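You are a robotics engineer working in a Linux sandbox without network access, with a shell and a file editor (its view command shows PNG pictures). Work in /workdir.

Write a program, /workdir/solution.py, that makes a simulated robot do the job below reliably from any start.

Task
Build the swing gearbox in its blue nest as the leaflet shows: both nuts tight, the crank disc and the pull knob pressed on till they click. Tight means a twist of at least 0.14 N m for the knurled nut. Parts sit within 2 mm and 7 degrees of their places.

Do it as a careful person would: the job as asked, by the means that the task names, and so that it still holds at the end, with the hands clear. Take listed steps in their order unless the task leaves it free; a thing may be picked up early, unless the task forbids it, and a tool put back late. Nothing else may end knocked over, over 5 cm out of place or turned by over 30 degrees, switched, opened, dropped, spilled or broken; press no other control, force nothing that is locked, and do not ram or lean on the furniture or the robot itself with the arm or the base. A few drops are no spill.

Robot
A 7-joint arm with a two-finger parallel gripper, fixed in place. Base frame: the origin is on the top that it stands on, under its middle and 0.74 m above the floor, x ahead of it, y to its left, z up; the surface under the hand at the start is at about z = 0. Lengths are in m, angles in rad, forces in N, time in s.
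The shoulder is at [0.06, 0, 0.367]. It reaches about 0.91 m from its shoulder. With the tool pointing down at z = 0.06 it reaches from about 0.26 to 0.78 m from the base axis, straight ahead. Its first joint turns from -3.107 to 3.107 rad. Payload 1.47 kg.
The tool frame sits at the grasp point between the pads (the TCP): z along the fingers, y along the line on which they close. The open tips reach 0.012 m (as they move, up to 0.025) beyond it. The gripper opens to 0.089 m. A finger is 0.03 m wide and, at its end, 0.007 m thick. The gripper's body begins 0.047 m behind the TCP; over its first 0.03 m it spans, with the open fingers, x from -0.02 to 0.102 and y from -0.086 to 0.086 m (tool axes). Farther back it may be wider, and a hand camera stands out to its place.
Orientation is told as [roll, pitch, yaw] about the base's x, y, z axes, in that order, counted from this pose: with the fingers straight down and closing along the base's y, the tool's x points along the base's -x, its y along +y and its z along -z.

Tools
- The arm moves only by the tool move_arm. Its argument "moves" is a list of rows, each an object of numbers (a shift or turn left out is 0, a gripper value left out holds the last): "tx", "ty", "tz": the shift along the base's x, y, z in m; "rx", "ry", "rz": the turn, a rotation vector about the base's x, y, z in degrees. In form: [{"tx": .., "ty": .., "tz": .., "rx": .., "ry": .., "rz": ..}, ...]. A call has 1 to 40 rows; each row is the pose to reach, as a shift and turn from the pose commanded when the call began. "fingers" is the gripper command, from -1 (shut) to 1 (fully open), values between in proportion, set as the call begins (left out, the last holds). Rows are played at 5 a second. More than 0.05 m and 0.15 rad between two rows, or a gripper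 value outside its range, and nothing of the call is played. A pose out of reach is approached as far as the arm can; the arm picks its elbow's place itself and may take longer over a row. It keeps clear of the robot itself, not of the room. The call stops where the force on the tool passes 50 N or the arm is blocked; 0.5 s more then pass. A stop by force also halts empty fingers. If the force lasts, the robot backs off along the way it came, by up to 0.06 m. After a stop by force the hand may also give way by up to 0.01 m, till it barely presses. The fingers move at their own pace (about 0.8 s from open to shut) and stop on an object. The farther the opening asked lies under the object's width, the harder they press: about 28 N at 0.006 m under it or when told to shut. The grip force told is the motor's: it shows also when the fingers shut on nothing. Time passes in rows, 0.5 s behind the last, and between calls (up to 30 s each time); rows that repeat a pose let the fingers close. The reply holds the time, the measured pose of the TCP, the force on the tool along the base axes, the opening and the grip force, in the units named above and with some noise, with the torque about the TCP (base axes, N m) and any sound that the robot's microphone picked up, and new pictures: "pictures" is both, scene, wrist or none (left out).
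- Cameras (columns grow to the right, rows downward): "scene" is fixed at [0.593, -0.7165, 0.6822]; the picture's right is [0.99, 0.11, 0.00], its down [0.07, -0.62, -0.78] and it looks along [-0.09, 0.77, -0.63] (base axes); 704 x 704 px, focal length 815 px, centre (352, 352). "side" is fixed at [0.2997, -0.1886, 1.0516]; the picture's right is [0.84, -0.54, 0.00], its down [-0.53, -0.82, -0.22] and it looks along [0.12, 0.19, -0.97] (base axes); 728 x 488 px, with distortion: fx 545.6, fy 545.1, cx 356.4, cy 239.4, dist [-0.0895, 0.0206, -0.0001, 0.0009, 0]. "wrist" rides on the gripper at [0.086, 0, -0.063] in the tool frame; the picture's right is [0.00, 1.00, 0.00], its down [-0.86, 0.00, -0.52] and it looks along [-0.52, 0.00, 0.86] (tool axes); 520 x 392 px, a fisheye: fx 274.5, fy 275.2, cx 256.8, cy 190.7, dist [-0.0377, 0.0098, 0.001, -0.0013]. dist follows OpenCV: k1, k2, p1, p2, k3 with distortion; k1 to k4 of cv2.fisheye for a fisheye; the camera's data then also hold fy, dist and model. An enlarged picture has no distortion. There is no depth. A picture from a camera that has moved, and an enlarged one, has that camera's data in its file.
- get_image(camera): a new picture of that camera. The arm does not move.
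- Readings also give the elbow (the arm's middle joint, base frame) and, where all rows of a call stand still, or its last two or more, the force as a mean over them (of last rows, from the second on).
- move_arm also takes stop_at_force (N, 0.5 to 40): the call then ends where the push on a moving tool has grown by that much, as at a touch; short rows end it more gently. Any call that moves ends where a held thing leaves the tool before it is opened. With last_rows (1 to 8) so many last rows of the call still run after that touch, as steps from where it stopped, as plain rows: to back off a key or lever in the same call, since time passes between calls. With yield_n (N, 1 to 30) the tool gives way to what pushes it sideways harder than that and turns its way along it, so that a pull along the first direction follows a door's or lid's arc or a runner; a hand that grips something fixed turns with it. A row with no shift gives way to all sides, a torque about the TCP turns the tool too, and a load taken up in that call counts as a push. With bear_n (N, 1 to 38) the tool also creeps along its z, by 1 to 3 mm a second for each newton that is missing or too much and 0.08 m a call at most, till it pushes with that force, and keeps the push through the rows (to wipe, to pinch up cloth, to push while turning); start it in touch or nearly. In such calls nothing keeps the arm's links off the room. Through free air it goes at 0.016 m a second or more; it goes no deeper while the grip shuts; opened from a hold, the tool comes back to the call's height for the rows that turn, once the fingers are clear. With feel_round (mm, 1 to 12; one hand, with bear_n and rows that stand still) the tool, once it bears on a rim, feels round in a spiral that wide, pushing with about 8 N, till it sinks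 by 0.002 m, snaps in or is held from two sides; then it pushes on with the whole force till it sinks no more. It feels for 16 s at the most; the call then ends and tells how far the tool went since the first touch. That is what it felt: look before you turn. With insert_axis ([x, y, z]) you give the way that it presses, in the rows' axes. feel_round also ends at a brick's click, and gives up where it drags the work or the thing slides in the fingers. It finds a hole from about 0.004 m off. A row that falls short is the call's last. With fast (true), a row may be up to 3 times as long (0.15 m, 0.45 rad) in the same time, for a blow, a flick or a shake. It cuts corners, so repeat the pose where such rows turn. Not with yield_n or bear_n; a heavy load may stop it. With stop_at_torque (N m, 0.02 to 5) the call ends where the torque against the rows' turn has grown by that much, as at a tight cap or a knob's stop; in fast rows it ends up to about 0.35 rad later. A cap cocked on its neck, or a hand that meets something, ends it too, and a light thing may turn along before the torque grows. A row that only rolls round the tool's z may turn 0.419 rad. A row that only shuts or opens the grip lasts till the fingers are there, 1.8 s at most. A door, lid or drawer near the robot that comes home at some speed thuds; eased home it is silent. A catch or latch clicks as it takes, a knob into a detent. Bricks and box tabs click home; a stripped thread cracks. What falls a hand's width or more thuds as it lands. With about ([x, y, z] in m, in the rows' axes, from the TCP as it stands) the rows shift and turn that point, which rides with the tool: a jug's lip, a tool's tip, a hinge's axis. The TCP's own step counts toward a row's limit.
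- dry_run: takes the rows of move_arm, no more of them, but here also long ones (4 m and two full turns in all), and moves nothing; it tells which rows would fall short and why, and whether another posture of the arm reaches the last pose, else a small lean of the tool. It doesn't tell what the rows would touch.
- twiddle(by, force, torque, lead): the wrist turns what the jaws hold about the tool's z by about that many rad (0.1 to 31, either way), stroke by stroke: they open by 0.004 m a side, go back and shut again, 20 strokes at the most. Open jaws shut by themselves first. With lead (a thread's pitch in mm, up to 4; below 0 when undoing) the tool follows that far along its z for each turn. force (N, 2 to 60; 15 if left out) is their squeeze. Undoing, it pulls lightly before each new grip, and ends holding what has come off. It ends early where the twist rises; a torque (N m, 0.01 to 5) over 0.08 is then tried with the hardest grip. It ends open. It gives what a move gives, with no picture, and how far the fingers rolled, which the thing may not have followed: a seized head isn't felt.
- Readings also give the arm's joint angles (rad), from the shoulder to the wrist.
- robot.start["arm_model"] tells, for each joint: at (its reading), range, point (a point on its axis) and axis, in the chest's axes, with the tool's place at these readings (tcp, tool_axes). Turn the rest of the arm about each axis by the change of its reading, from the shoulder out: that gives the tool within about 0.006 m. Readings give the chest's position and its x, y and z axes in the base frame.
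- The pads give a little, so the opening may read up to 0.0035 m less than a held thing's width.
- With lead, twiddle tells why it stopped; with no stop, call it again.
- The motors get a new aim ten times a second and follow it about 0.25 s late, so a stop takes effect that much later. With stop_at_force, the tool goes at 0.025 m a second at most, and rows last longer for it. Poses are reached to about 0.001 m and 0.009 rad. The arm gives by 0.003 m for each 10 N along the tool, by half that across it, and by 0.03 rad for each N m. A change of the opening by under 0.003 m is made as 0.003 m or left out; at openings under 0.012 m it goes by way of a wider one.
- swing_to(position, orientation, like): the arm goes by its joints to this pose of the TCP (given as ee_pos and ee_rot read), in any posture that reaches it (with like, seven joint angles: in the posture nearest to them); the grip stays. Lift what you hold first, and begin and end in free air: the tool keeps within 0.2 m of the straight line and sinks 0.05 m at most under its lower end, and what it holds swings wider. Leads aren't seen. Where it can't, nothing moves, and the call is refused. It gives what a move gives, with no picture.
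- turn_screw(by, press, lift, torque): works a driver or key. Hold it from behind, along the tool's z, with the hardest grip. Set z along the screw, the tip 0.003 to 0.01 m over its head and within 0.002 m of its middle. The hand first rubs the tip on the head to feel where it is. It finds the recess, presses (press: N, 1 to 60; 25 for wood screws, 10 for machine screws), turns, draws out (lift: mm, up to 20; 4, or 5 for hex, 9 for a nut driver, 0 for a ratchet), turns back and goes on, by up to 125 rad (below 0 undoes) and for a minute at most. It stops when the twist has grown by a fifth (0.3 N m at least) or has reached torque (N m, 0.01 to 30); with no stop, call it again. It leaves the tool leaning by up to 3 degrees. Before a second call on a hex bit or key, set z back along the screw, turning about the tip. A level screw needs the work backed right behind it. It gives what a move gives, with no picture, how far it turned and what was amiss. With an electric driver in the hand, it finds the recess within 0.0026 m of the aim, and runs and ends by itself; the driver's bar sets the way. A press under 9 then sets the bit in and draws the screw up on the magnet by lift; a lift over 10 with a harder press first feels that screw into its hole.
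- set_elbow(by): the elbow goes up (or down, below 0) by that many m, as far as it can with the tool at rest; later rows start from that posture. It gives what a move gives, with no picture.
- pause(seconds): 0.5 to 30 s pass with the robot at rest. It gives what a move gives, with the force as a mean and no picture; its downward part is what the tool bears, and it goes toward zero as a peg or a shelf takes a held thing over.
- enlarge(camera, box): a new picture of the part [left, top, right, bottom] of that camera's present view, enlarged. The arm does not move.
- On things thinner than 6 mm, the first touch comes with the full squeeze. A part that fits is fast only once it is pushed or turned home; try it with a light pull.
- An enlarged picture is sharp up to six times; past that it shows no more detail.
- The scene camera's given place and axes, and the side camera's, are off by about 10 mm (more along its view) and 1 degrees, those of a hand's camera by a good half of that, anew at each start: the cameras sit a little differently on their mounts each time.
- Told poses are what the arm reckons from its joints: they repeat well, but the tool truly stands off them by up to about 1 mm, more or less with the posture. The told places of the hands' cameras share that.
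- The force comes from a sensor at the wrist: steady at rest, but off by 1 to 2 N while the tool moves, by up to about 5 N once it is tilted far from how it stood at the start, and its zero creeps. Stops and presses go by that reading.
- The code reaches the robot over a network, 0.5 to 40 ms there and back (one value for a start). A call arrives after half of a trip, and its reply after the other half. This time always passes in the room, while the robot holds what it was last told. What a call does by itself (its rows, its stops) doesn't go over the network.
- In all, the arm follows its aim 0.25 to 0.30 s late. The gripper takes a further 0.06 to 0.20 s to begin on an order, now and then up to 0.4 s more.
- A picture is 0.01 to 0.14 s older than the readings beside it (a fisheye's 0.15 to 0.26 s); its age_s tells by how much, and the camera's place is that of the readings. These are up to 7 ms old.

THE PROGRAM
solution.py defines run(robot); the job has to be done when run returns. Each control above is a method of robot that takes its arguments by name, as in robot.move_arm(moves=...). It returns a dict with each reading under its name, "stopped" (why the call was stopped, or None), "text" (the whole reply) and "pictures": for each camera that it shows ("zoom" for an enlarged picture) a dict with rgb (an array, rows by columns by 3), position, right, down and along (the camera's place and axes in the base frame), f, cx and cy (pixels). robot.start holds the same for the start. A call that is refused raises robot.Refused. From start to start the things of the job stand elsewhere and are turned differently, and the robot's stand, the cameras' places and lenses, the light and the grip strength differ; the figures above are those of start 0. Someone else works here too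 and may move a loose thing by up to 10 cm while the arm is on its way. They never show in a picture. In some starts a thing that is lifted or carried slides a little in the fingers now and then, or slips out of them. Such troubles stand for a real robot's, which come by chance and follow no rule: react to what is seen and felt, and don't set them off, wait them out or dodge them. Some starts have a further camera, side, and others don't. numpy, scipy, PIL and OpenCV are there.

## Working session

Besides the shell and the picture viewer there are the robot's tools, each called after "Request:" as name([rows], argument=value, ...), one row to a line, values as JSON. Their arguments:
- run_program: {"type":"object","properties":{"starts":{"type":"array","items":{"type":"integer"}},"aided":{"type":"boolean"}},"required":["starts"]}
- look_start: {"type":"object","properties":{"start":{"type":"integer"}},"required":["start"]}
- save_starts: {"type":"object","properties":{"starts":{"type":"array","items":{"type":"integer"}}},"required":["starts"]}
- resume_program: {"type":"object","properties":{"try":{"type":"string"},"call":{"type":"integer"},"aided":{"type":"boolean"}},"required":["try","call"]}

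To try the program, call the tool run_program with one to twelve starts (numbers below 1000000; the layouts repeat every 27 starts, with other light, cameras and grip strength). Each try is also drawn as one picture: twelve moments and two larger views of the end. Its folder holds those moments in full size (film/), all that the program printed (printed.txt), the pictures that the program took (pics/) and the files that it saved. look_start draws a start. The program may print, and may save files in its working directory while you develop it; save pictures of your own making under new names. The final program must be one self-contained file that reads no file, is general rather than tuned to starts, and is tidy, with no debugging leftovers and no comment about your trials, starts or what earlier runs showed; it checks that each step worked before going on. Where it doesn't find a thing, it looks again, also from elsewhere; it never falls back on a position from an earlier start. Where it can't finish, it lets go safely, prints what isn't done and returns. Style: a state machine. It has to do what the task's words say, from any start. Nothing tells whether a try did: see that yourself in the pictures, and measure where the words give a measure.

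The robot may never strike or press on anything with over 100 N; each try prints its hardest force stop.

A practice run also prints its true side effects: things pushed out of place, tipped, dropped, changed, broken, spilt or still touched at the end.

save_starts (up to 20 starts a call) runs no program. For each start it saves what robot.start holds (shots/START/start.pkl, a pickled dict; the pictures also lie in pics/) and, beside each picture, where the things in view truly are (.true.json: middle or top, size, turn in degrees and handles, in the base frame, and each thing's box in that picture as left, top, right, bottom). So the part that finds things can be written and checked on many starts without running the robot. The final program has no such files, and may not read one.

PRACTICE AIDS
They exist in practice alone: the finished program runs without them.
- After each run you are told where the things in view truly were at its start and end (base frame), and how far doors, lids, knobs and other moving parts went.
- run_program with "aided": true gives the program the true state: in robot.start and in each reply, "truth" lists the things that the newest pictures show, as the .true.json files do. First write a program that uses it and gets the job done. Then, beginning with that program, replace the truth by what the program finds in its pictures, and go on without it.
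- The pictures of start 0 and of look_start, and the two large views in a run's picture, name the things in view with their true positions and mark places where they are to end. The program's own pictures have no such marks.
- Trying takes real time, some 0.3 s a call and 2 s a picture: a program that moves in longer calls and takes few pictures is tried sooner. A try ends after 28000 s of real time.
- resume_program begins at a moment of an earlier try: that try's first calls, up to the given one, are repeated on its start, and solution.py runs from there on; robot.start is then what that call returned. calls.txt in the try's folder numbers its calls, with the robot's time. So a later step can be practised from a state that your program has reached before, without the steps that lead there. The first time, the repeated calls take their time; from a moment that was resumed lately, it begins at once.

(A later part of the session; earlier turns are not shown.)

Request:
run_program(starts=[405,406,407,409,410,411,412,413,414,417,418,419], aided=true)

```text
start 405: the program ran to its end; ended at 617 s after 282 calls; force stops 0; side effects: none; picture: runs/031_start405/film.png
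truly, at the start (base frame, m): crank gear middle [0.134, 0.306, 0.017], turned 113.0 degrees; idler gear middle [0.558, 0.048, 0.01], turned -163.0 degrees; worm gear middle [0.378, 0.227, 0.018], turned -152.0 degrees; steel worm middle [0.496, -0.132, 0.004], turned 13.0 degrees; gearbox cover middle [0.619, -0.117, 0.014], turned 134.0 degrees; knurled nut middle [0.6, -0.188, 0.006], turned 2.0 degrees; knurled nut middle [0.758, -0.168, 0.006], turned 60.0 degrees; crank disc middle [0.452, -0.078, 0.009], turned -66.0 degrees; pull knob middle [0.516, -0.295, 0.01], turned -53.0 degrees; gearbox leaflet middle [0.584, 0.261, 0.133], turned -34.0 degrees; gearbox plate middle [0.443, 0.03, 0.028], turned -39.0 degrees
truly, at the end (base frame, m): crank gear middle [0.463, 0.014, 0.031], turned 111.0 degrees; idler gear middle [0.443, 0.03, 0.024], turned 148.0 degrees; worm gear middle [0.423, 0.046, 0.032], turned 122.0 degrees; steel worm middle [0.409, 0.058, 0.028], turned -39.0 degrees; gearbox cover middle [0.443, 0.03, 0.027], turned -39.0 degrees; knurled nut middle [0.423, 0.019, 0.045], turned 38.0 degrees; knurled nut middle [0.492, 0.016, 0.045], turned 128.0 degrees; crank disc middle [0.463, 0.014, 0.049], turned -37.0 degrees; pull knob middle [0.423, 0.046, 0.052], turned 28.0 degrees; gearbox plate middle [0.443, 0.03, 0.028], turned -39.0 degrees; gearbox leaflet middle [0.584, 0.261, 0.133], turned -34.0 degrees
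insert: the black crank gear met something above its place
The gearbox is built.
calls 283 clock 617.2 wall 1176 cpu 26

start 406: the program ran to its end; ended at 647 s after 297 calls; force stops 0; side effects: none; picture: runs/031_start406/film.png
truly, at the start (base frame, m): crank gear middle [0.006, 0.28, 0.017], turned -156.0 degrees; idler gear middle [0.212, 0.413, 0.01], turned -90.0 degrees; worm gear middle [0.338, 0.385, 0.018], turned 177.0 degrees; steel worm middle [0.105, 0.277, 0.004], turned -55.0 degrees; gearbox cover middle [0.543, 0.289, 0.014], turned -12.0 degrees; knurled nut middle [0.512, 0.212, 0.006], turned -75.0 degrees; knurled nut middle [0.4, 0.349, 0.006], turned 173.0 degrees; crank disc middle [0.665, 0.364, 0.009], turned 142.0 degrees; pull knob middle [0.603, 0.092, 0.01], turned -132.0 degrees; gearbox leaflet middle [0.388, 0.533, 0.133], turned -7.0 degrees; gearbox plate middle [0.357, 0.257, 0.028], turned -7.0 degrees
truly, at the end (base frame, m): crank gear middle [0.382, 0.253, 0.031], turned 164.0 degrees; idler gear middle [0.356, 0.257, 0.024], turned -148.0 degrees; worm gear middle [0.331, 0.26, 0.032], turned 156.0 degrees; steel worm middle [0.312, 0.262, 0.028], turned 174.0 degrees; gearbox cover middle [0.357, 0.257, 0.027], turned -7.0 degrees; knurled nut middle [0.406, 0.27, 0.045], turned -65.0 degrees; knurled nut middle [0.345, 0.236, 0.045], turned -178.0 degrees; crank disc middle [0.382, 0.253, 0.049], turned -8.0 degrees; pull knob middle [0.331, 0.26, 0.052], turned -132.0 degrees; gearbox plate middle [0.357, 0.257, 0.028], turned -7.0 degrees; gearbox leaflet middle [0.388, 0.533, 0.133], turned -7.0 degrees
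approach: the black crank gear is no longer where it was
The gearbox is built.
calls 298 clock 646.6 wall 1211 cpu 38

start 407: the program ran to its end; ended at 639 s after 293 calls; force stops 0; side effects: none; picture: runs/031_start407/film.png
truly, at the start (base frame, m): crank gear middle [0.636, 0.154, 0.017], turned 46.0 degrees; idler gear middle [0.72, 0.429, 0.01], turned -169.0 degrees; worm gear middle [0.747, 0.22, 0.018], turned 160.0 degrees; steel worm middle [0.401, 0.185, 0.004], turned -51.0 degrees; gearbox cover middle [0.434, 0.004, 0.014], turned 175.0 degrees; knurled nut middle [0.287, 0.161, 0.006], turned -69.0 degrees; knurled nut middle [0.391, 0.226, 0.006], turned 146.0 degrees; crank disc middle [0.566, 0.066, 0.009], turned -136.0 degrees; pull knob middle [0.329, 0.2, 0.01], turned -53.0 degrees
truly, at the end (base frame, m): crank gear middle [0.492, 0.136, 0.031], turned 53.0 degrees; idler gear middle [0.51, 0.154, 0.024], turned 121.0 degrees; worm gear middle [0.528, 0.173, 0.032], turned 31.0 degrees; steel worm middle [0.541, 0.187, 0.028], turned -134.0 degrees; gearbox cover middle [0.51, 0.154, 0.027], turned -134.0 degrees; knurled nut middle [0.501, 0.176, 0.045], turned -109.0 degrees; knurled nut middle [0.492, 0.107, 0.045], turned 109.0 degrees; crank disc middle [0.492, 0.136, 0.049], turned -132.0 degrees; pull knob middle [0.528, 0.173, 0.052], turned -45.0 degrees; gearbox plate middle [0.51, 0.154, 0.028], turned -134.0 degrees; gearbox leaflet middle [0.674, -0.069, 0.133], turned -136.0 degrees
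The gearbox is built.
calls 294 clock 638.8 wall 1266 cpu 29

start 409: the program ran to its end; ended at 641 s after 305 calls; force stops 0; side effects: none; picture: runs/031_start409/film.png
truly, at the start (base frame, m): crank gear middle [0.762, 0.296, 0.017], turned -32.0 degrees; idler gear middle [0.685, 0.196, 0.01], turned -163.0 degrees; worm gear middle [0.665, 0.381, 0.018], turned 69.0 degrees; steel worm middle [0.636, 0.142, 0.004], turned -37.0 degrees; gearbox cover middle [0.482, 0.026, 0.014], turned -65.0 degrees; knurled nut middle [0.229, 0.244, 0.006], turned 155.0 degrees; knurled nut middle [0.268, -0.076, 0.006], turned -94.0 degrees; crank disc middle [0.325, 0.006, 0.009], turned 91.0 degrees; pull knob middle [0.415, 0.331, 0.01], turned 96.0 degrees
truly, at the end (base frame, m): crank gear middle [0.52, 0.17, 0.031], turned -64.0 degrees; idler gear middle [0.536, 0.191, 0.024], turned -113.0 degrees; worm gear middle [0.552, 0.211, 0.032], turned 30.0 degrees; steel worm middle [0.563, 0.226, 0.028], turned -128.0 degrees; gearbox cover middle [0.536, 0.191, 0.027], turned -128.0 degrees; knurled nut middle [0.525, 0.211, 0.045], turned 148.0 degrees; knurled nut middle [0.522, 0.142, 0.045], turned -65.0 degrees; crank disc middle [0.52, 0.17, 0.049], turned -127.0 degrees; pull knob middle [0.552, 0.211, 0.052], turned 86.0 degrees; gearbox plate middle [0.536, 0.191, 0.028], turned -128.0 degrees; gearbox leaflet middle [0.72, -0.003, 0.133], turned -130.0 degrees
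approach: the steel worm is no longer where it was
The gearbox is built.
calls 306 clock 640.7 wall 1182 cpu 32

start 410: the program ran to its end; ended at 693 s after 327 calls; force stops 0; side effects: none; picture: runs/031_start410/film.png
truly, at the start (base frame, m): crank gear middle [0.261, 0.353, 0.017], turned -74.0 degrees; idler gear middle [0.037, 0.308, 0.01], turned -168.0 degrees; worm gear middle [0.311, 0.15, 0.018], turned -65.0 degrees; steel worm middle [0.374, 0.076, 0.004], turned -164.0 degrees; gearbox cover middle [0.473, -0.127, 0.014], turned -99.0 degrees; knurled nut middle [0.542, -0.242, 0.006], turned -51.0 degrees; knurled nut middle [0.583, -0.168, 0.006], turned -11.0 degrees; crank disc middle [0.178, -0.114, 0.009], turned 141.0 degrees; pull knob middle [0.43, -0.257, 0.01], turned 130.0 degrees; gearbox leaflet middle [0.498, 0.169, 0.133], turned -49.0 degrees; gearbox plate middle [0.304, 0.019, 0.028], turned -51.0 degrees
truly, at the end (base frame, m): crank gear middle [0.321, -0.002, 0.031], turned -88.0 degrees; idler gear middle [0.304, 0.019, 0.024], turned 63.0 degrees; worm gear middle [0.288, 0.039, 0.032], turned -97.0 degrees; steel worm middle [0.276, 0.053, 0.028], turned 129.0 degrees; gearbox cover middle [0.304, 0.019, 0.027], turned -51.0 degrees; knurled nut middle [0.349, -0.006, 0.045], turned 19.0 degrees; knurled nut middle [0.282, 0.012, 0.045], turned 80.0 degrees; crank disc middle [0.321, -0.002, 0.049], turned -54.0 degrees; pull knob middle [0.288, 0.039, 0.052], turned -128.0 degrees; gearbox plate middle [0.304, 0.019, 0.028], turned -51.0 degrees; gearbox leaflet middle [0.498, 0.169, 0.133], turned -49.0 degrees
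The gearbox is built.
calls 328 clock 692.9 wall 1243 cpu 43

start 411: the program ran to its end; ended at 858 s after 358 calls; force stops 0; side effects: none; picture: runs/031_start411/film.png
truly, at the start (base frame, m): crank gear middle [0.242, 0.227, 0.017], turned -63.0 degrees; idler gear middle [0.132, 0.344, 0.01], turned 117.0 degrees; worm gear middle [0.221, 0.41, 0.018], turned -154.0 degrees; steel worm middle [0.369, -0.094, 0.004], turned 94.0 degrees; gearbox cover middle [0.43, -0.154, 0.014], turned 158.0 degrees; knurled nut middle [0.498, -0.094, 0.006], turned 132.0 degrees; knurled nut middle [0.318, -0.248, 0.006], turned -164.0 degrees; crank disc middle [0.399, -0.353, 0.009], turned 64.0 degrees; pull knob middle [0.391, -0.014, 0.01], turned -12.0 degrees; gearbox plate middle [0.267, 0.026, 0.028], turned -46.0 degrees
truly, at the end (base frame, m): crank gear middle [0.286, 0.008, 0.031], turned -134.0 degrees; idler gear middle [0.268, 0.026, 0.024], turned 34.0 degrees; worm gear middle [0.25, 0.045, 0.032], turned -152.0 degrees; steel worm middle [0.237, 0.058, 0.028], turned -46.0 degrees; gearbox cover middle [0.268, 0.026, 0.027], turned -46.0 degrees; knurled nut middle [0.246, 0.018, 0.045], turned 77.0 degrees; knurled nut middle [0.314, 0.005, 0.045], turned 173.0 degrees; crank disc middle [0.286, 0.008, 0.049], turned -47.0 degrees; pull knob middle [0.25, 0.045, 0.052], turned 35.0 degrees; gearbox plate middle [0.268, 0.026, 0.028], turned -47.0 degrees; gearbox leaflet middle [0.476, 0.211, 0.133], turned -46.0 degrees
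carry: stopped on the way: the held thing left the tool; the commanded pose is now the measured one
carry: stopped on the way: the held thing left the tool; the commanded pose is now the measured one
The gearbox is built.
calls 359 clock 857.8 wall 1570 cpu 53

start 412: the program ran to its end; ended at 662 s after 313 calls; force stops 0; side effects: none; picture: runs/031_start412/film.png
truly, at the start (base frame, m): crank gear middle [0.302, -0.116, 0.017], turned 162.0 degrees; idler gear middle [0.376, -0.007, 0.01], turned -20.0 degrees; worm gear middle [0.177, 0.165, 0.018], turned 92.0 degrees; steel worm middle [0.222, -0.315, 0.01], turned -1.0 degrees; gearbox cover middle [0.04, -0.527, 0.014], turned 156.0 degrees; knurled nut middle [0.327, -0.258, 0.006], turned 28.0 degrees; knurled nut middle [0.273, -0.422, 0.006], turned -36.0 degrees; crank disc middle [-0.024, -0.209, 0.009], turned -171.0 degrees; pull knob middle [0.123, -0.437, 0.01], turned -84.0 degrees; gearbox leaflet middle [0.473, -0.284, 0.133], turned -93.0 degrees; gearbox plate middle [0.202, -0.218, 0.028], turned -96.0 degrees
truly, at the end (base frame, m): crank gear middle [0.199, -0.244, 0.031], turned 121.0 degrees; idler gear middle [0.202, -0.218, 0.024], turned -100.0 degrees; worm gear middle [0.204, -0.192, 0.032], turned -34.0 degrees; steel worm middle [0.206, -0.174, 0.028], turned -96.0 degrees; gearbox cover middle [0.202, -0.218, 0.027], turned -95.0 degrees; knurled nut middle [0.181, -0.207, 0.045], turned -2.0 degrees; knurled nut middle [0.216, -0.267, 0.045], turned -97.0 degrees; crank disc middle [0.199, -0.244, 0.049], turned -94.0 degrees; pull knob middle [0.204, -0.192, 0.052], turned -64.0 degrees; gearbox plate middle [0.202, -0.218, 0.028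], turned -96.0 degrees; gearbox leaflet middle [0.473, -0.284, 0.133], turned -93.0 degrees
approach: the steel worm is no longer where it was
The gearbox is built.
calls 314 clock 662.2 wall 1158 cpu 47

start 413: the program ran to its end; ended at 674 s after 319 calls; force stops 0; side effects: none; picture: runs/031_start413/film.png
truly, at the start (base frame, m): crank gear middle [0.345, -0.054, 0.017], turned 98.0 degrees; idler gear middle [0.271, -0.323, 0.01], turned -135.0 degrees; worm gear middle [0.39, 0.102, 0.018], turned -179.0 degrees; steel worm middle [0.21, -0.316, 0.004], turned -152.0 degrees; gearbox cover middle [0.305, -0.45, 0.014], turned -170.0 degrees; knurled nut middle [0.053, -0.285, 0.006], turned -108.0 degrees; knurled nut middle [0.173, -0.469, 0.006], turned 171.0 degrees; crank disc middle [0.285, -0.066, 0.009], turned 39.0 degrees; pull knob middle [0.037, -0.333, 0.01], turned 142.0 degrees; gearbox plate middle [0.204, -0.142, 0.028], turned -94.0 degrees
truly, at the end (base frame, m): crank gear middle [0.202, -0.168, 0.031], turned 17.0 degrees; idler gear middle [0.204, -0.143, 0.024], turned -154.0 degrees; worm gear middle [0.206, -0.117, 0.032], turned -49.0 degrees; steel worm middle [0.207, -0.098, 0.028], turned 86.0 degrees; gearbox cover middle [0.204, -0.143, 0.027], turned -94.0 degrees; knurled nut middle [0.22, -0.191, 0.045], turned -58.0 degrees; knurled nut middle [0.183, -0.132, 0.045], turned 129.0 degrees; crank disc middle [0.202, -0.168, 0.049], turned -94.0 degrees; pull knob middle [0.206, -0.117, 0.052], turned -137.0 degrees; gearbox plate middle [0.204, -0.143, 0.028], turned -94.0 degrees; gearbox leaflet middle [0.49, -0.147, 0.133], turned -94.0 degrees
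The gearbox is built.
calls 320 clock 673.6 wall 1277 cpu 40

start 414: the program ran to its end; ended at 475 s after 296 calls; force stops 0; side effects: none; picture: runs/031_start414/film.png
truly, at the start (base frame, m): crank gear middle [0.404, -0.157, 0.017], turned 112.0 degrees; idler gear middle [0.407, -0.257, 0.01], turned -57.0 degrees; worm gear middle [0.317, 0.051, 0.018], turned 105.0 degrees; steel worm middle [0.481, -0.09, 0.004], turned 147.0 degrees; gearbox cover middle [0.378, -0.535, 0.014], turned 35.0 degrees; knurled nut middle [0.283, -0.222, 0.006], turned 131.0 degrees; knurled nut middle [0.221, -0.581, 0.006], turned -68.0 degrees; crank disc middle [0.316, -0.704, 0.009], turned -108.0 degrees; pull knob middle [0.282, -0.503, 0.01], turned -2.0 degrees; gearbox plate middle [0.288, -0.338, 0.028], turned -89.0 degrees; gearbox leaflet middle [0.569, -0.33, 0.133], turned -90.0 degrees
truly, at the end (base frame, m): crank gear middle [0.404, -0.157, 0.017], turned 112.0 degrees; idler gear middle [0.407, -0.257, 0.01], turned -57.0 degrees; worm gear middle [0.317, 0.051, 0.018], turned 105.0 degrees; steel worm middle [0.542, -0.112, 0.005], turned 106.0 degrees; gearbox cover middle [0.378, -0.535, 0.014], turned 35.0 degrees; knurled nut middle [0.283, -0.222, 0.006], turned 131.0 degrees; knurled nut middle [0.221, -0.581, 0.006], turned -68.0 degrees; crank disc middle [0.316, -0.704, 0.009], turned -108.0 degrees; pull knob middle [0.282, -0.503, 0.01], turned -2.0 degrees; gearbox leaflet middle [0.569, -0.33, 0.133], turned -90.0 degrees; gearbox plate middle [0.288, -0.338, 0.028], turned -89.0 degrees
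grasp: the fingers did not close on the steel worm
approach: there is no way to take the steel worm
approach: there is no way to take the steel worm
approach: there is no way to take the steel worm
approach: there is no way to take the steel worm
approach: there is no way to take the steel worm
approach: there is no way to take the steel worm
approach: there is no way to take the steel worm
approach: there is no way to take the steel worm
approach: there is no way to take the steel worm
approach: there is no way to take the steel worm
approach: there is no way to take the steel worm
approach: there is no way to take the steel worm
approach: there is no way to take the steel worm
approach: there is no way to take the steel worm
approach: there is no way to take the steel worm
approach: there is no way to take the steel worm
approach: there is no way to take the steel worm
approach: there is no way to take the steel worm
approach: there is no way to take the steel worm
Not done: steel worm, black crank gear, yellow idler gear, white gear, cover, knurled nut, knurled nut, pull knob, crank disc
calls 297 clock 475.2 wall 558 cpu 91

start 417: the program ran to its end; ended at 607 s after 290 calls; force stops 0; side effects: none; picture: runs/031_start417/film.png
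truly, at the start (base frame, m): crank gear middle [0.381, -0.342, 0.017], turned -6.0 degrees; idler gear middle [0.395, -0.102, 0.01], turned 62.0 degrees; worm gear middle [0.366, 0.105, 0.018], turned -18.0 degrees; steel worm middle [0.14, -0.233, 0.004], turned 146.0 degrees; gearbox cover middle [0.026, -0.544, 0.014], turned -164.0 degrees; knurled nut middle [0.189, -0.234, 0.006], turned -77.0 degrees; knurled nut middle [0.318, -0.406, 0.006], turned 140.0 degrees; crank disc middle [0.04, -0.294, 0.009], turned -56.0 degrees; pull knob middle [0.334, -0.17, 0.01], turned -160.0 degrees; gearbox plate middle [0.261, -0.248, 0.028], turned -90.0 degrees; gearbox leaflet middle [0.541, -0.246, 0.133], turned -92.0 degrees
truly, at the end (base frame, m): crank gear middle [0.261, -0.274, 0.031], turned 3.0 degrees; idler gear middle [0.261, -0.248, 0.024], turned -9.0 degrees; worm gear middle [0.261, -0.222, 0.032], turned -135.0 degrees; steel worm middle [0.261, -0.203, 0.028], turned 91.0 degrees; gearbox cover middle [0.261, -0.248, 0.027], turned -90.0 degrees; knurled nut middle [0.239, -0.239, 0.045], turned 2.0 degrees; knurled nut middle [0.28, -0.295, 0.045], turned 102.0 degrees; crank disc middle [0.261, -0.274, 0.049], turned -93.0 degrees; pull knob middle [0.261, -0.222, 0.052], turned -180.0 degrees; gearbox plate middle [0.261, -0.248, 0.028], turned -90.0 degrees; gearbox leaflet middle [0.541, -0.246, 0.133], turned -92.0 degrees
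The gearbox is built.
calls 291 clock 607.2 wall 1159 cpu 25

start 418: the program ran to its end; ended at 716 s after 329 calls; force stops 0; side effects: none; picture: runs/031_start418/film.png
truly, at the start (base frame, m): crank gear middle [0.895, -0.032, 0.017], turned -18.0 degrees; idler gear middle [0.755, -0.036, 0.01], turned 125.0 degrees; worm gear middle [0.637, 0.046, 0.018], turned -88.0 degrees; steel worm middle [0.629, 0.203, 0.004], turned 59.0 degrees; gearbox cover middle [0.428, 0.08, 0.014], turned -115.0 degrees; knurled nut middle [0.66, 0.268, 0.006], turned 163.0 degrees; knurled nut middle [0.58, 0.27, 0.006], turned -4.0 degrees; crank disc middle [0.74, 0.235, 0.009], turned -3.0 degrees; pull knob middle [0.592, 0.07, 0.01], turned 12.0 degrees; gearbox plate middle [0.773, 0.079, 0.028], turned 177.0 degrees
truly, at the end (base frame, m): crank gear middle [0.747, 0.08, 0.031], turned 24.0 degrees; idler gear middle [0.773, 0.079, 0.024], turned 159.0 degrees; worm gear middle [0.799, 0.078, 0.032], turned 117.0 degrees; steel worm middle [0.818, 0.077, 0.028], turned -3.0 degrees; gearbox cover middle [0.773, 0.079, 0.027], turned 177.0 degrees; knurled nut middle [0.783, 0.1, 0.045], turned 163.0 degrees; knurled nut middle [0.725, 0.062, 0.045], turned 10.0 degrees; crank disc middle [0.747, 0.08, 0.049], turned 179.0 degrees; pull knob middle [0.799, 0.078, 0.052], turned 97.0 degrees; gearbox plate middle [0.773, 0.079, 0.028], turned 177.0 degrees; gearbox leaflet middle [0.76, -0.199, 0.133], turned 177.0 degrees
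approach: the yellow idler gear is no longer where it was
The gearbox is built.
calls 330 clock 716.1 wall 1341 cpu 56

start 419: the program ran to its end; ended at 610 s after 276 calls; force stops 0; side effects: none; picture: runs/031_start419/film.png
truly, at the start (base frame, m): crank gear middle [0.111, 0.349, 0.021], turned -122.0 degrees; idler gear middle [0.367, 0.361, 0.01], turned 24.0 degrees; worm gear middle [0.465, 0.364, 0.018], turned 38.0 degrees; steel worm middle [0.251, 0.347, 0.004], turned -87.0 degrees; gearbox cover middle [0.533, 0.159, 0.014], turned -60.0 degrees; knurled nut middle [0.613, 0.256, 0.006], turned -14.0 degrees; knurled nut middle [0.396, 0.057, 0.006], turned 146.0 degrees; crank disc middle [0.671, 0.002, 0.009], turned 115.0 degrees; pull knob middle [0.519, 0.303, 0.01], turned 34.0 degrees; gearbox plate middle [0.359, 0.237, 0.028], turned -5.0 degrees; gearbox leaflet middle [0.351, 0.522, 0.133], turned -5.0 degrees
truly, at the end (base frame, m): crank gear middle [0.385, 0.235, 0.031], turned -161.0 degrees; idler gear middle [0.359, 0.237, 0.024], turned -17.0 degrees; worm gear middle [0.333, 0.24, 0.032], turned 38.0 degrees; steel worm middle [0.315, 0.241, 0.028], turned 174.0 degrees; gearbox cover middle [0.359, 0.237, 0.027], turned -5.0 degrees; knurled nut middle [0.408, 0.252, 0.045], turned -39.0 degrees; knurled nut middle [0.348, 0.217, 0.045], turned 174.0 degrees; crank disc middle [0.385, 0.235, 0.049], turned -9.0 degrees; pull knob middle [0.333, 0.24, 0.052], turned 3.0 degrees; gearbox plate middle [0.359, 0.237, 0.028], turned -5.0 degrees; gearbox leaflet middle [0.351, 0.522, 0.133], turned -5.0 degrees
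The gearbox is built.
calls 277 clock 610.1 wall 1157 cpu 26
```

```bash
cd /workdir && ls && ls dev | head -80 && cat build.sh && wc -l src/*
```

```text
build.sh
dev
mont.py
pics
py
runs
shots
solution.py
src
start0
view
ba0.py
base.py
cache.py
colstat.py
ctx.sh
delta007.npy
dims.py
e1.py
e2.py
e3.py
e4.py
fall.pkl
feas.py
good_024.py.txt
layouts.py
lg.py
off.py
pin.pkl
pr.sh
r1.py
r2.py
r3.py
r4.py
r5.py
r6.py
r7.py
r8.py
r9.py
shots.py
src_024
sub.py
t_302.py
t_362.py
t_366.py
t_372.py
t_386.py
t_386b.py
t_blk.py
t_cal.py
t_check.py
t_chk2.py
t_cov.py
t_cream.py
t_d.py
t_d2.py
t_d3.py
t_dims.py
t_dims2.py
t_dims3.py
t_f.py
t_f2.py
t_fall.py
t_first.py
t_first2.py
t_fz.py
t_fz2.py
t_heap.py
t_held.py
t_held2.py
t_id.py
t_id2.py
t_id3.py
t_ik.py
t_l2.py
t_last.py
t_leads.py
t_leaf.py
t_nest.py
t_ov.py
t_ov2.py
t_pick.py
t_pin.py
t_pin2.py
t_pin3.py
t_pin4.py
t_plan.py
t_q.py
t_q2.py
t_r.py
t_rack.py
#!/bin/sh
cd /workdir
if [ -n "$1" ]; then cat src/[a-z]_*.py dev/wrap.py dev/$1.py > solution.py
else cat src/[a-z]_*.py | grep -v '^ *debug(' > solution.py; fi
python -c "import ast;ast.parse(open('solution.py').read())" && wc -l solution.py
   215 src/a_geo.py
   217 src/b_models.py
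   298 src/c_vis.py
   304 src/d_arm.py
    93 src/e_eyes.py
   245 src/f_bench.py
   136 src/g_plan.py
   479 src/h_job.py
  1987 total
```

```bash
cd /workdir && cat src/g_plan.py && cat dev/t_386b.py dev/cache.py
```

```text
# ---------------------------------------------------------------- choosing poses

@dataclass
class Way:
    """A pose for the hand, the pose in free air that it is reached from, and the arm's posture there."""
    cost: float
    index: int
    goal: np.ndarray
    before: np.ndarray
    q: np.ndarray


class Planner:
    """Chooses how to take a part and how to put it down, by clearance, reach and uprightness."""

    SLACK = 9 * MM                              # by how much the fingers are wider than a part they pass
    LEAN = 47 * DEG                             # the most that the hand leans
    REGRIP = 9.0                                # the demerit of putting a part down to take it anew
    STROKE = 2.3                                # how far the wrist rolls in one stroke on a nut

    def __init__(self, arm, bench):
        self.arm, self.bench = arm, bench

    def beside(self, tools, opening):
        """The room to spare by the furniture, and by the robot's body, which the arm keeps some way off."""
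        return np.minimum(room(tools, opening, self.arm.furniture) - 2 * MM, room(tools, opening, ROBOT) - 4 * MM)

    def ways(self, goals, openings, bodies, lean=LEAN, load=None, upward=False):
        """The ways to these poses from free air, along the fingers or straight down, best first."""
        arm, goals = self.arm, np.asarray(goals)
        leans = np.arccos(np.clip(-goals[:, 2, 2], -1, 1))
        index = np.flatnonzero(leans < lean)
        for opening in openings:
            index = index[room(goals[index], opening, [], 0.0) > 0.7 * MM]
        if not len(index):
            return []
        backs = np.tile(Z, (len(index), 1)) if upward else -goals[index, :3, 2]
        befores = arm.cleared(goals[index], backs, max(openings), load)
        gap = np.min([room(goals[index], opening, bodies) for opening in openings]
                     + [room(goals[index] + share * (befores - goals[index]), max(openings), bodies)
                        for share in (0.2, 0.45)], 0)
        beside = np.min([self.beside(T, max(openings)) for T in (goals[index], befores)], 0)
        costs = sum(weight * np.maximum(1 - least / wanted, 0) ** 2
                    for weight, least, wanted in [(4, gap, 5 * MM), (3, beside, 20 * MM), (8, beside, 6 * MM)])
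        free = (gap > 0.3 * MM) & (beside > 0)
        if not free.any():
            return []
        index, befores, costs = index[free], befores[free], costs[free] + 0.05 * leans[index[free]] / DEG
        which, q, strain = arm.chain.postures(goals[index])
        if not len(which):
            return []
        above, more = arm.chain.solve(befores[which], q)
        costs = costs[which] + np.maximum(strain, more)
        costs[np.minimum(arm.arm_room(q), arm.arm_room(above)) < 0.01] = np.inf
        return [Way(costs[i], index[which[i]], goals[index[which[i]]], befores[which[i]], above[i])
                for i in np.argsort(costs) if np.isfinite(costs[i])]

    def seatings(self, step, tool, width):
        """The ways to seat a part that the tool holds so, by its symmetric turns; at a pinch, a little aslant."""
        bench, kind, screwed = self.bench, step.kind, step.fastening == 'screw'
        if screwed and np.linalg.norm(tool[:2, 3] - tool[:2, 2] * (tool[2, 3] - 8 * MM) / tool[2, 2]) > 2 * MM:
            return []
        seat = shifted(bench.plate @ step.seat, step.landing * MM * Z)
        for slant in (0, 1.5, -1.5):
            goals = turned(seat, np.cross(outward(seat[:3, 3]), Z) * slant * DEG) @ kind.symmetry @ tool
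            ways = self.ways(goals, (width, width + 7 * MM), [bench.nest, *bench.assembly()], step.lean * DEG,
                             Body(kind.shape, inverse(tool)), upward=True)
            ways = [way for way in ways if not screwed or self.can_roll(way, width + 8 * MM)]
            for way in ways:
                way.cost += 2 * abs(slant) + 0.8 * screwed * angle_between(way.goal[:3, 2], -Z) / DEG
            if ways:
                return ways
        return []

    def can_roll(self, way, opening):
        """Whether the hand has room there for a stroke on a nut."""
        rolls = np.array([flat(0, 0, 0, a) for a in np.linspace(0, self.STROKE, 10)])
        return (way.q[6] < self.arm.chain.high[6] - self.STROKE - 0.2
                and self.beside(way.goal @ rolls, opening).min() > 4 * MM)

    def pickings(self, step, part, tried, loose):
        """Grips and ways to take a part, clear of the fixtures and of these loose things, best first.

        Those from which it can be seated directly are preferred, and those unlike the grips tried in vain.
        """
        kind, found = step.kind, []

        def regrip(grip):
            """The demerit of a grip that is too steep to seat the part with."""
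            lean = np.arccos(np.clip(-(step.seat @ kind.symmetry @ grip.tool)[:, 2, 2].min(), -1, 1)) / DEG
            return (lean > step.lean) * (self.REGRIP + 0.1 * np.clip(lean - self.LEAN / DEG, 0, 30))

        def least(grip):
            return grip.cost + regrip(grip) + sum(2 + 2 * (other.pitch == grip.pitch) + (other is grip)
                                                  for other in tried if other.width == grip.width)

        for grip in sorted(kind.grips, key=least):
            if found and least(grip) > 0.8 * min(way.cost for _, way in found):
                break
            ways = self.ways(part.pose @ kind.symmetry @ grip.tool, (grip.width, grip.width + self.SLACK),
                             self.bench.fixtures() + loose)
            seatings = self.seatings(step, grip.tool, grip.width) if ways else []
            for way in ways:
                onward = [seating.cost + 0.3 * effort(way.q, seating.q) for seating in seatings
                          if seating.index == way.index or not kind.keyed]
                way.cost += least(grip) + min(onward + [self.REGRIP * (not regrip(grip))])
                found.append((grip, way))
        return sorted(found, key=lambda item: item[1].cost + 0.3 * effort(self.arm.q, item[1].q))

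    def pressings(self, cap, height, opening, spins):
        """The ways to set the fingertips on the top of a cap; if the hand must lean, it leans across their edge."""
        top = apply(cap.pose, height * Z)
        goals = [turned(flat(*top, yaw_of(cap.pose)) @ spin, np.cross(outward(top), Z) * lean * DEG)
                 @ DOWN @ pose(-fingertip(opening) * Z) for lean in (0, 4, 8, 12) for spin in spins]
        ways = self.ways(goals, (opening,), self.bench.assembly(), upward=True)
        for way in ways:
            way.cost += 20 * abs(way.goal[2, 0])
        return ways

    def set_downs(self, kind, load, width):
        """The ways to put the held part down on a free spot, as nearly upright as the hand can lean."""
        bench, tool = self.bench, self.arm.tool
        upright = min((pose(turn=Y * lean * DEG) @ DOWN for lean in sorted(range(-45, 46), key=abs)),
                      key=lambda T: round(kind.tilt(T @ load.pose) / (1.5 * DEG)))
        height = max(-apply(upright, load.points)[:, 2].min(), MM - room([upright], width, [], 0.0)[0])
        upright = shifted(upright, np.r_[-apply(upright, load.middle)[:2], height])
        spots = bench.grid[::10, ::10].reshape(-1, 3)
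        gaps = np.min([body.distance(spots + 3 * MM * Z) for body in [bench, *bench.fixtures()]], 0)
        gaps = np.min([gaps, *[body.distance(spots + 0.07 * Z) - 0.06 for body in bench.furniture + ROBOT]], 0)
        costs = (np.linalg.norm(spots - tool[:3, 3], axis=1) + 5 * np.maximum(kind.shape.radius + 0.05 - gaps, 0)
                 + 3 * np.maximum(np.abs(np.linalg.norm((spots - SHOULDER)[:, :2], axis=1) - 0.45) - 0.12, 0))
        goals = [pose(spot * [1, 1, 0]) @ spin @ upright
                 for spot in spots[np.argsort(costs)[:8:2]] for spin in SPINS[::2]]
        return self.ways(goals, (width, width + self.SLACK), [*bench.fixtures(), bench], load=load, upward=True)
from dev.cache import *
import dev.off as O
p=R('030_start386'); j,V=setup2(p); b=j.bench; k=WORM_KIND; j.arm.floor=0.04; j.arm.work=[Body(WORKSPACE,shifted(b.nest.pose,0.05*Z))]
part=Body(WORM,b.plate@pose(np.array([-33,-6.1,18.4])*MM,X*90*DEG))
for g in WORM_KIND.grips:
    goals=part.pose@k.symmetry@g.tool; ok=-goals[:,2,2]>np.cos(47*DEG); goals=goals[ok]
    r=np.min([room(goals,g.width+s*MM,b.fixtures())*1000 for s in (0,9)],0)
    for T,ri in zip(goals,r):
        if ri>-0.6:
            idx,q,st=j.arm.chain.postures([T])
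            print(g.width,apply(inverse(g.tool),g.middle)*1000,'gap',round(ri,1),'dir',(inverse(b.plate)@T)[:3,2],'x',(inverse(b.plate)@T)[0,0].round(1),'beside',j.planner.beside([T],0.051)*1000,st)
print(apply(inverse(b.plate),SHOULDER))
from dev.off import *
import os
KN={'steel worm':WORM_KIND,'crank gear':CRANK_KIND,'idler gear':IDLER_KIND,'worm gear':WHITE_KIND,'gearbox cover':COVER_KIND,'knurled nut':NUT_KIND,'pull knob':KNOB_KIND,'crank disc':DISC_KIND}
def setup(p):
    """job with bench, and views; calibration is cached"""
    f=p+'cal.pkl'
    if not os.path.exists(f):
        j,V=calibrated(p); pickle.dump((j.eyes.trim,j.nest.pose,j.plate.pose,j.arm.furniture[1].pose),open(f,'wb'))
    trim,nest,plate,leaf=pickle.load(open(f,'rb'))
    L=loadp(p); j=Job(Replay(L)); j.eyes.retrim(trim,[j.eyes.lens]); V=views(L,j.eyes)
    j.arm.furniture=[Body(LEAFLET.shape,leaf@LEAFLET.pose),Body(LEAFLET_BACK,leaf),Body(WALLS,nest)]; j.arm.work,j.arm.floor=[Body(WORKSPACE,nest)],Arm.CLUTTER
    j.bench=Bench(nest,plate,j.arm.furniture); j.overview=[V[0],V[2]]; j.L=L
    return j,V
def setup2(p,allviews=True):
    trim,nest,plate,leaf=pickle.load(open(p+'cal.pkl','rb'))
    L=loadp(p); j=Job(Replay(L)); j.eyes.retrim(trim,[j.eyes.lens])
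    j.arm.furniture=[Body(LEAFLET.shape,leaf@LEAFLET.pose),Body(LEAFLET_BACK,leaf),Body(WALLS,nest)]; j.arm.work,j.arm.floor=[Body(WORKSPACE,nest)],Arm.CLUTTER
    j.bench=Bench(nest,plate,j.arm.furniture); j.L=L; j.planner=Planner(j.arm,j.bench)
    def V(i):
        j.arm.read(next(r for n,k,r in L[i::-1] if 'ee_pos' in r)); n,k,r=L[i]
        v=j.eyes.on_hand(View(next(iter(r['pictures'].values())),j.eyes.lens.mat)); v.truth=r.get('truth'); return v
    j.overview=[V(i) for i in [i for i,(n,k,r) in enumerate(L) if n=='get_image'][:2]]
    for v in j.overview: j.bench.note(v)
    return j,V
def R(s): return sorted(glob.glob(f'/workdir/runs/{s}/'))[-1]
import re
def events(p):
    """(state, step index, last picture call, line) for each line of a run's debug log"""
    call=None; state=None; done=-1
    for line in open(p+'debug.txt'):
        m=re.match(r'  #(\d+) (enlarge|get_image)',line)
        if m: call=int(m[1])
        if line.startswith('STATE'): state=line.split()[1]
        if line.startswith('STEP'): done+=1
        if line.startswith('EXTRA'): state='extra'
        yield state,done,call,line.strip()
def build_to(b,n): b.built=[b.built[0]]+[Body(s.kind.shape,s.seat) for s in STEPS[:n]]
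def tile(ims,C,S=220,labels=None):
    out=[]
    for i,im in enumerate(ims):
        im=cv2.resize(np.uint8(im if im.ndim==3 else np.dstack([im]*3)),(S,S),interpolation=cv2.INTER_AREA)[...,::-1].copy()
        if labels and labels[i]: cv2.putText(im,str(labels[i]),(3,16),0,0.5,(0,0,255),1)
        out.append(im)
    while len(out)%C: out.append(0*out[0])
    cv2.imwrite('/workdir/view/s.png',np.vstack([np.hstack(out[i:i+C]) for i in range(0,len(out),C)]))
def good_runs(*pre): return [p for q in pre for p in sorted(glob.glob(f'/workdir/runs/{q}*/')) if os.path.exists(p+'cal.pkl') and os.path.exists(p+'log.pkl') and os.path.exists(p+'debug.txt')]
def route(a,s,e): return next(filter(a.passable,a.routes(s,e)),None)
```

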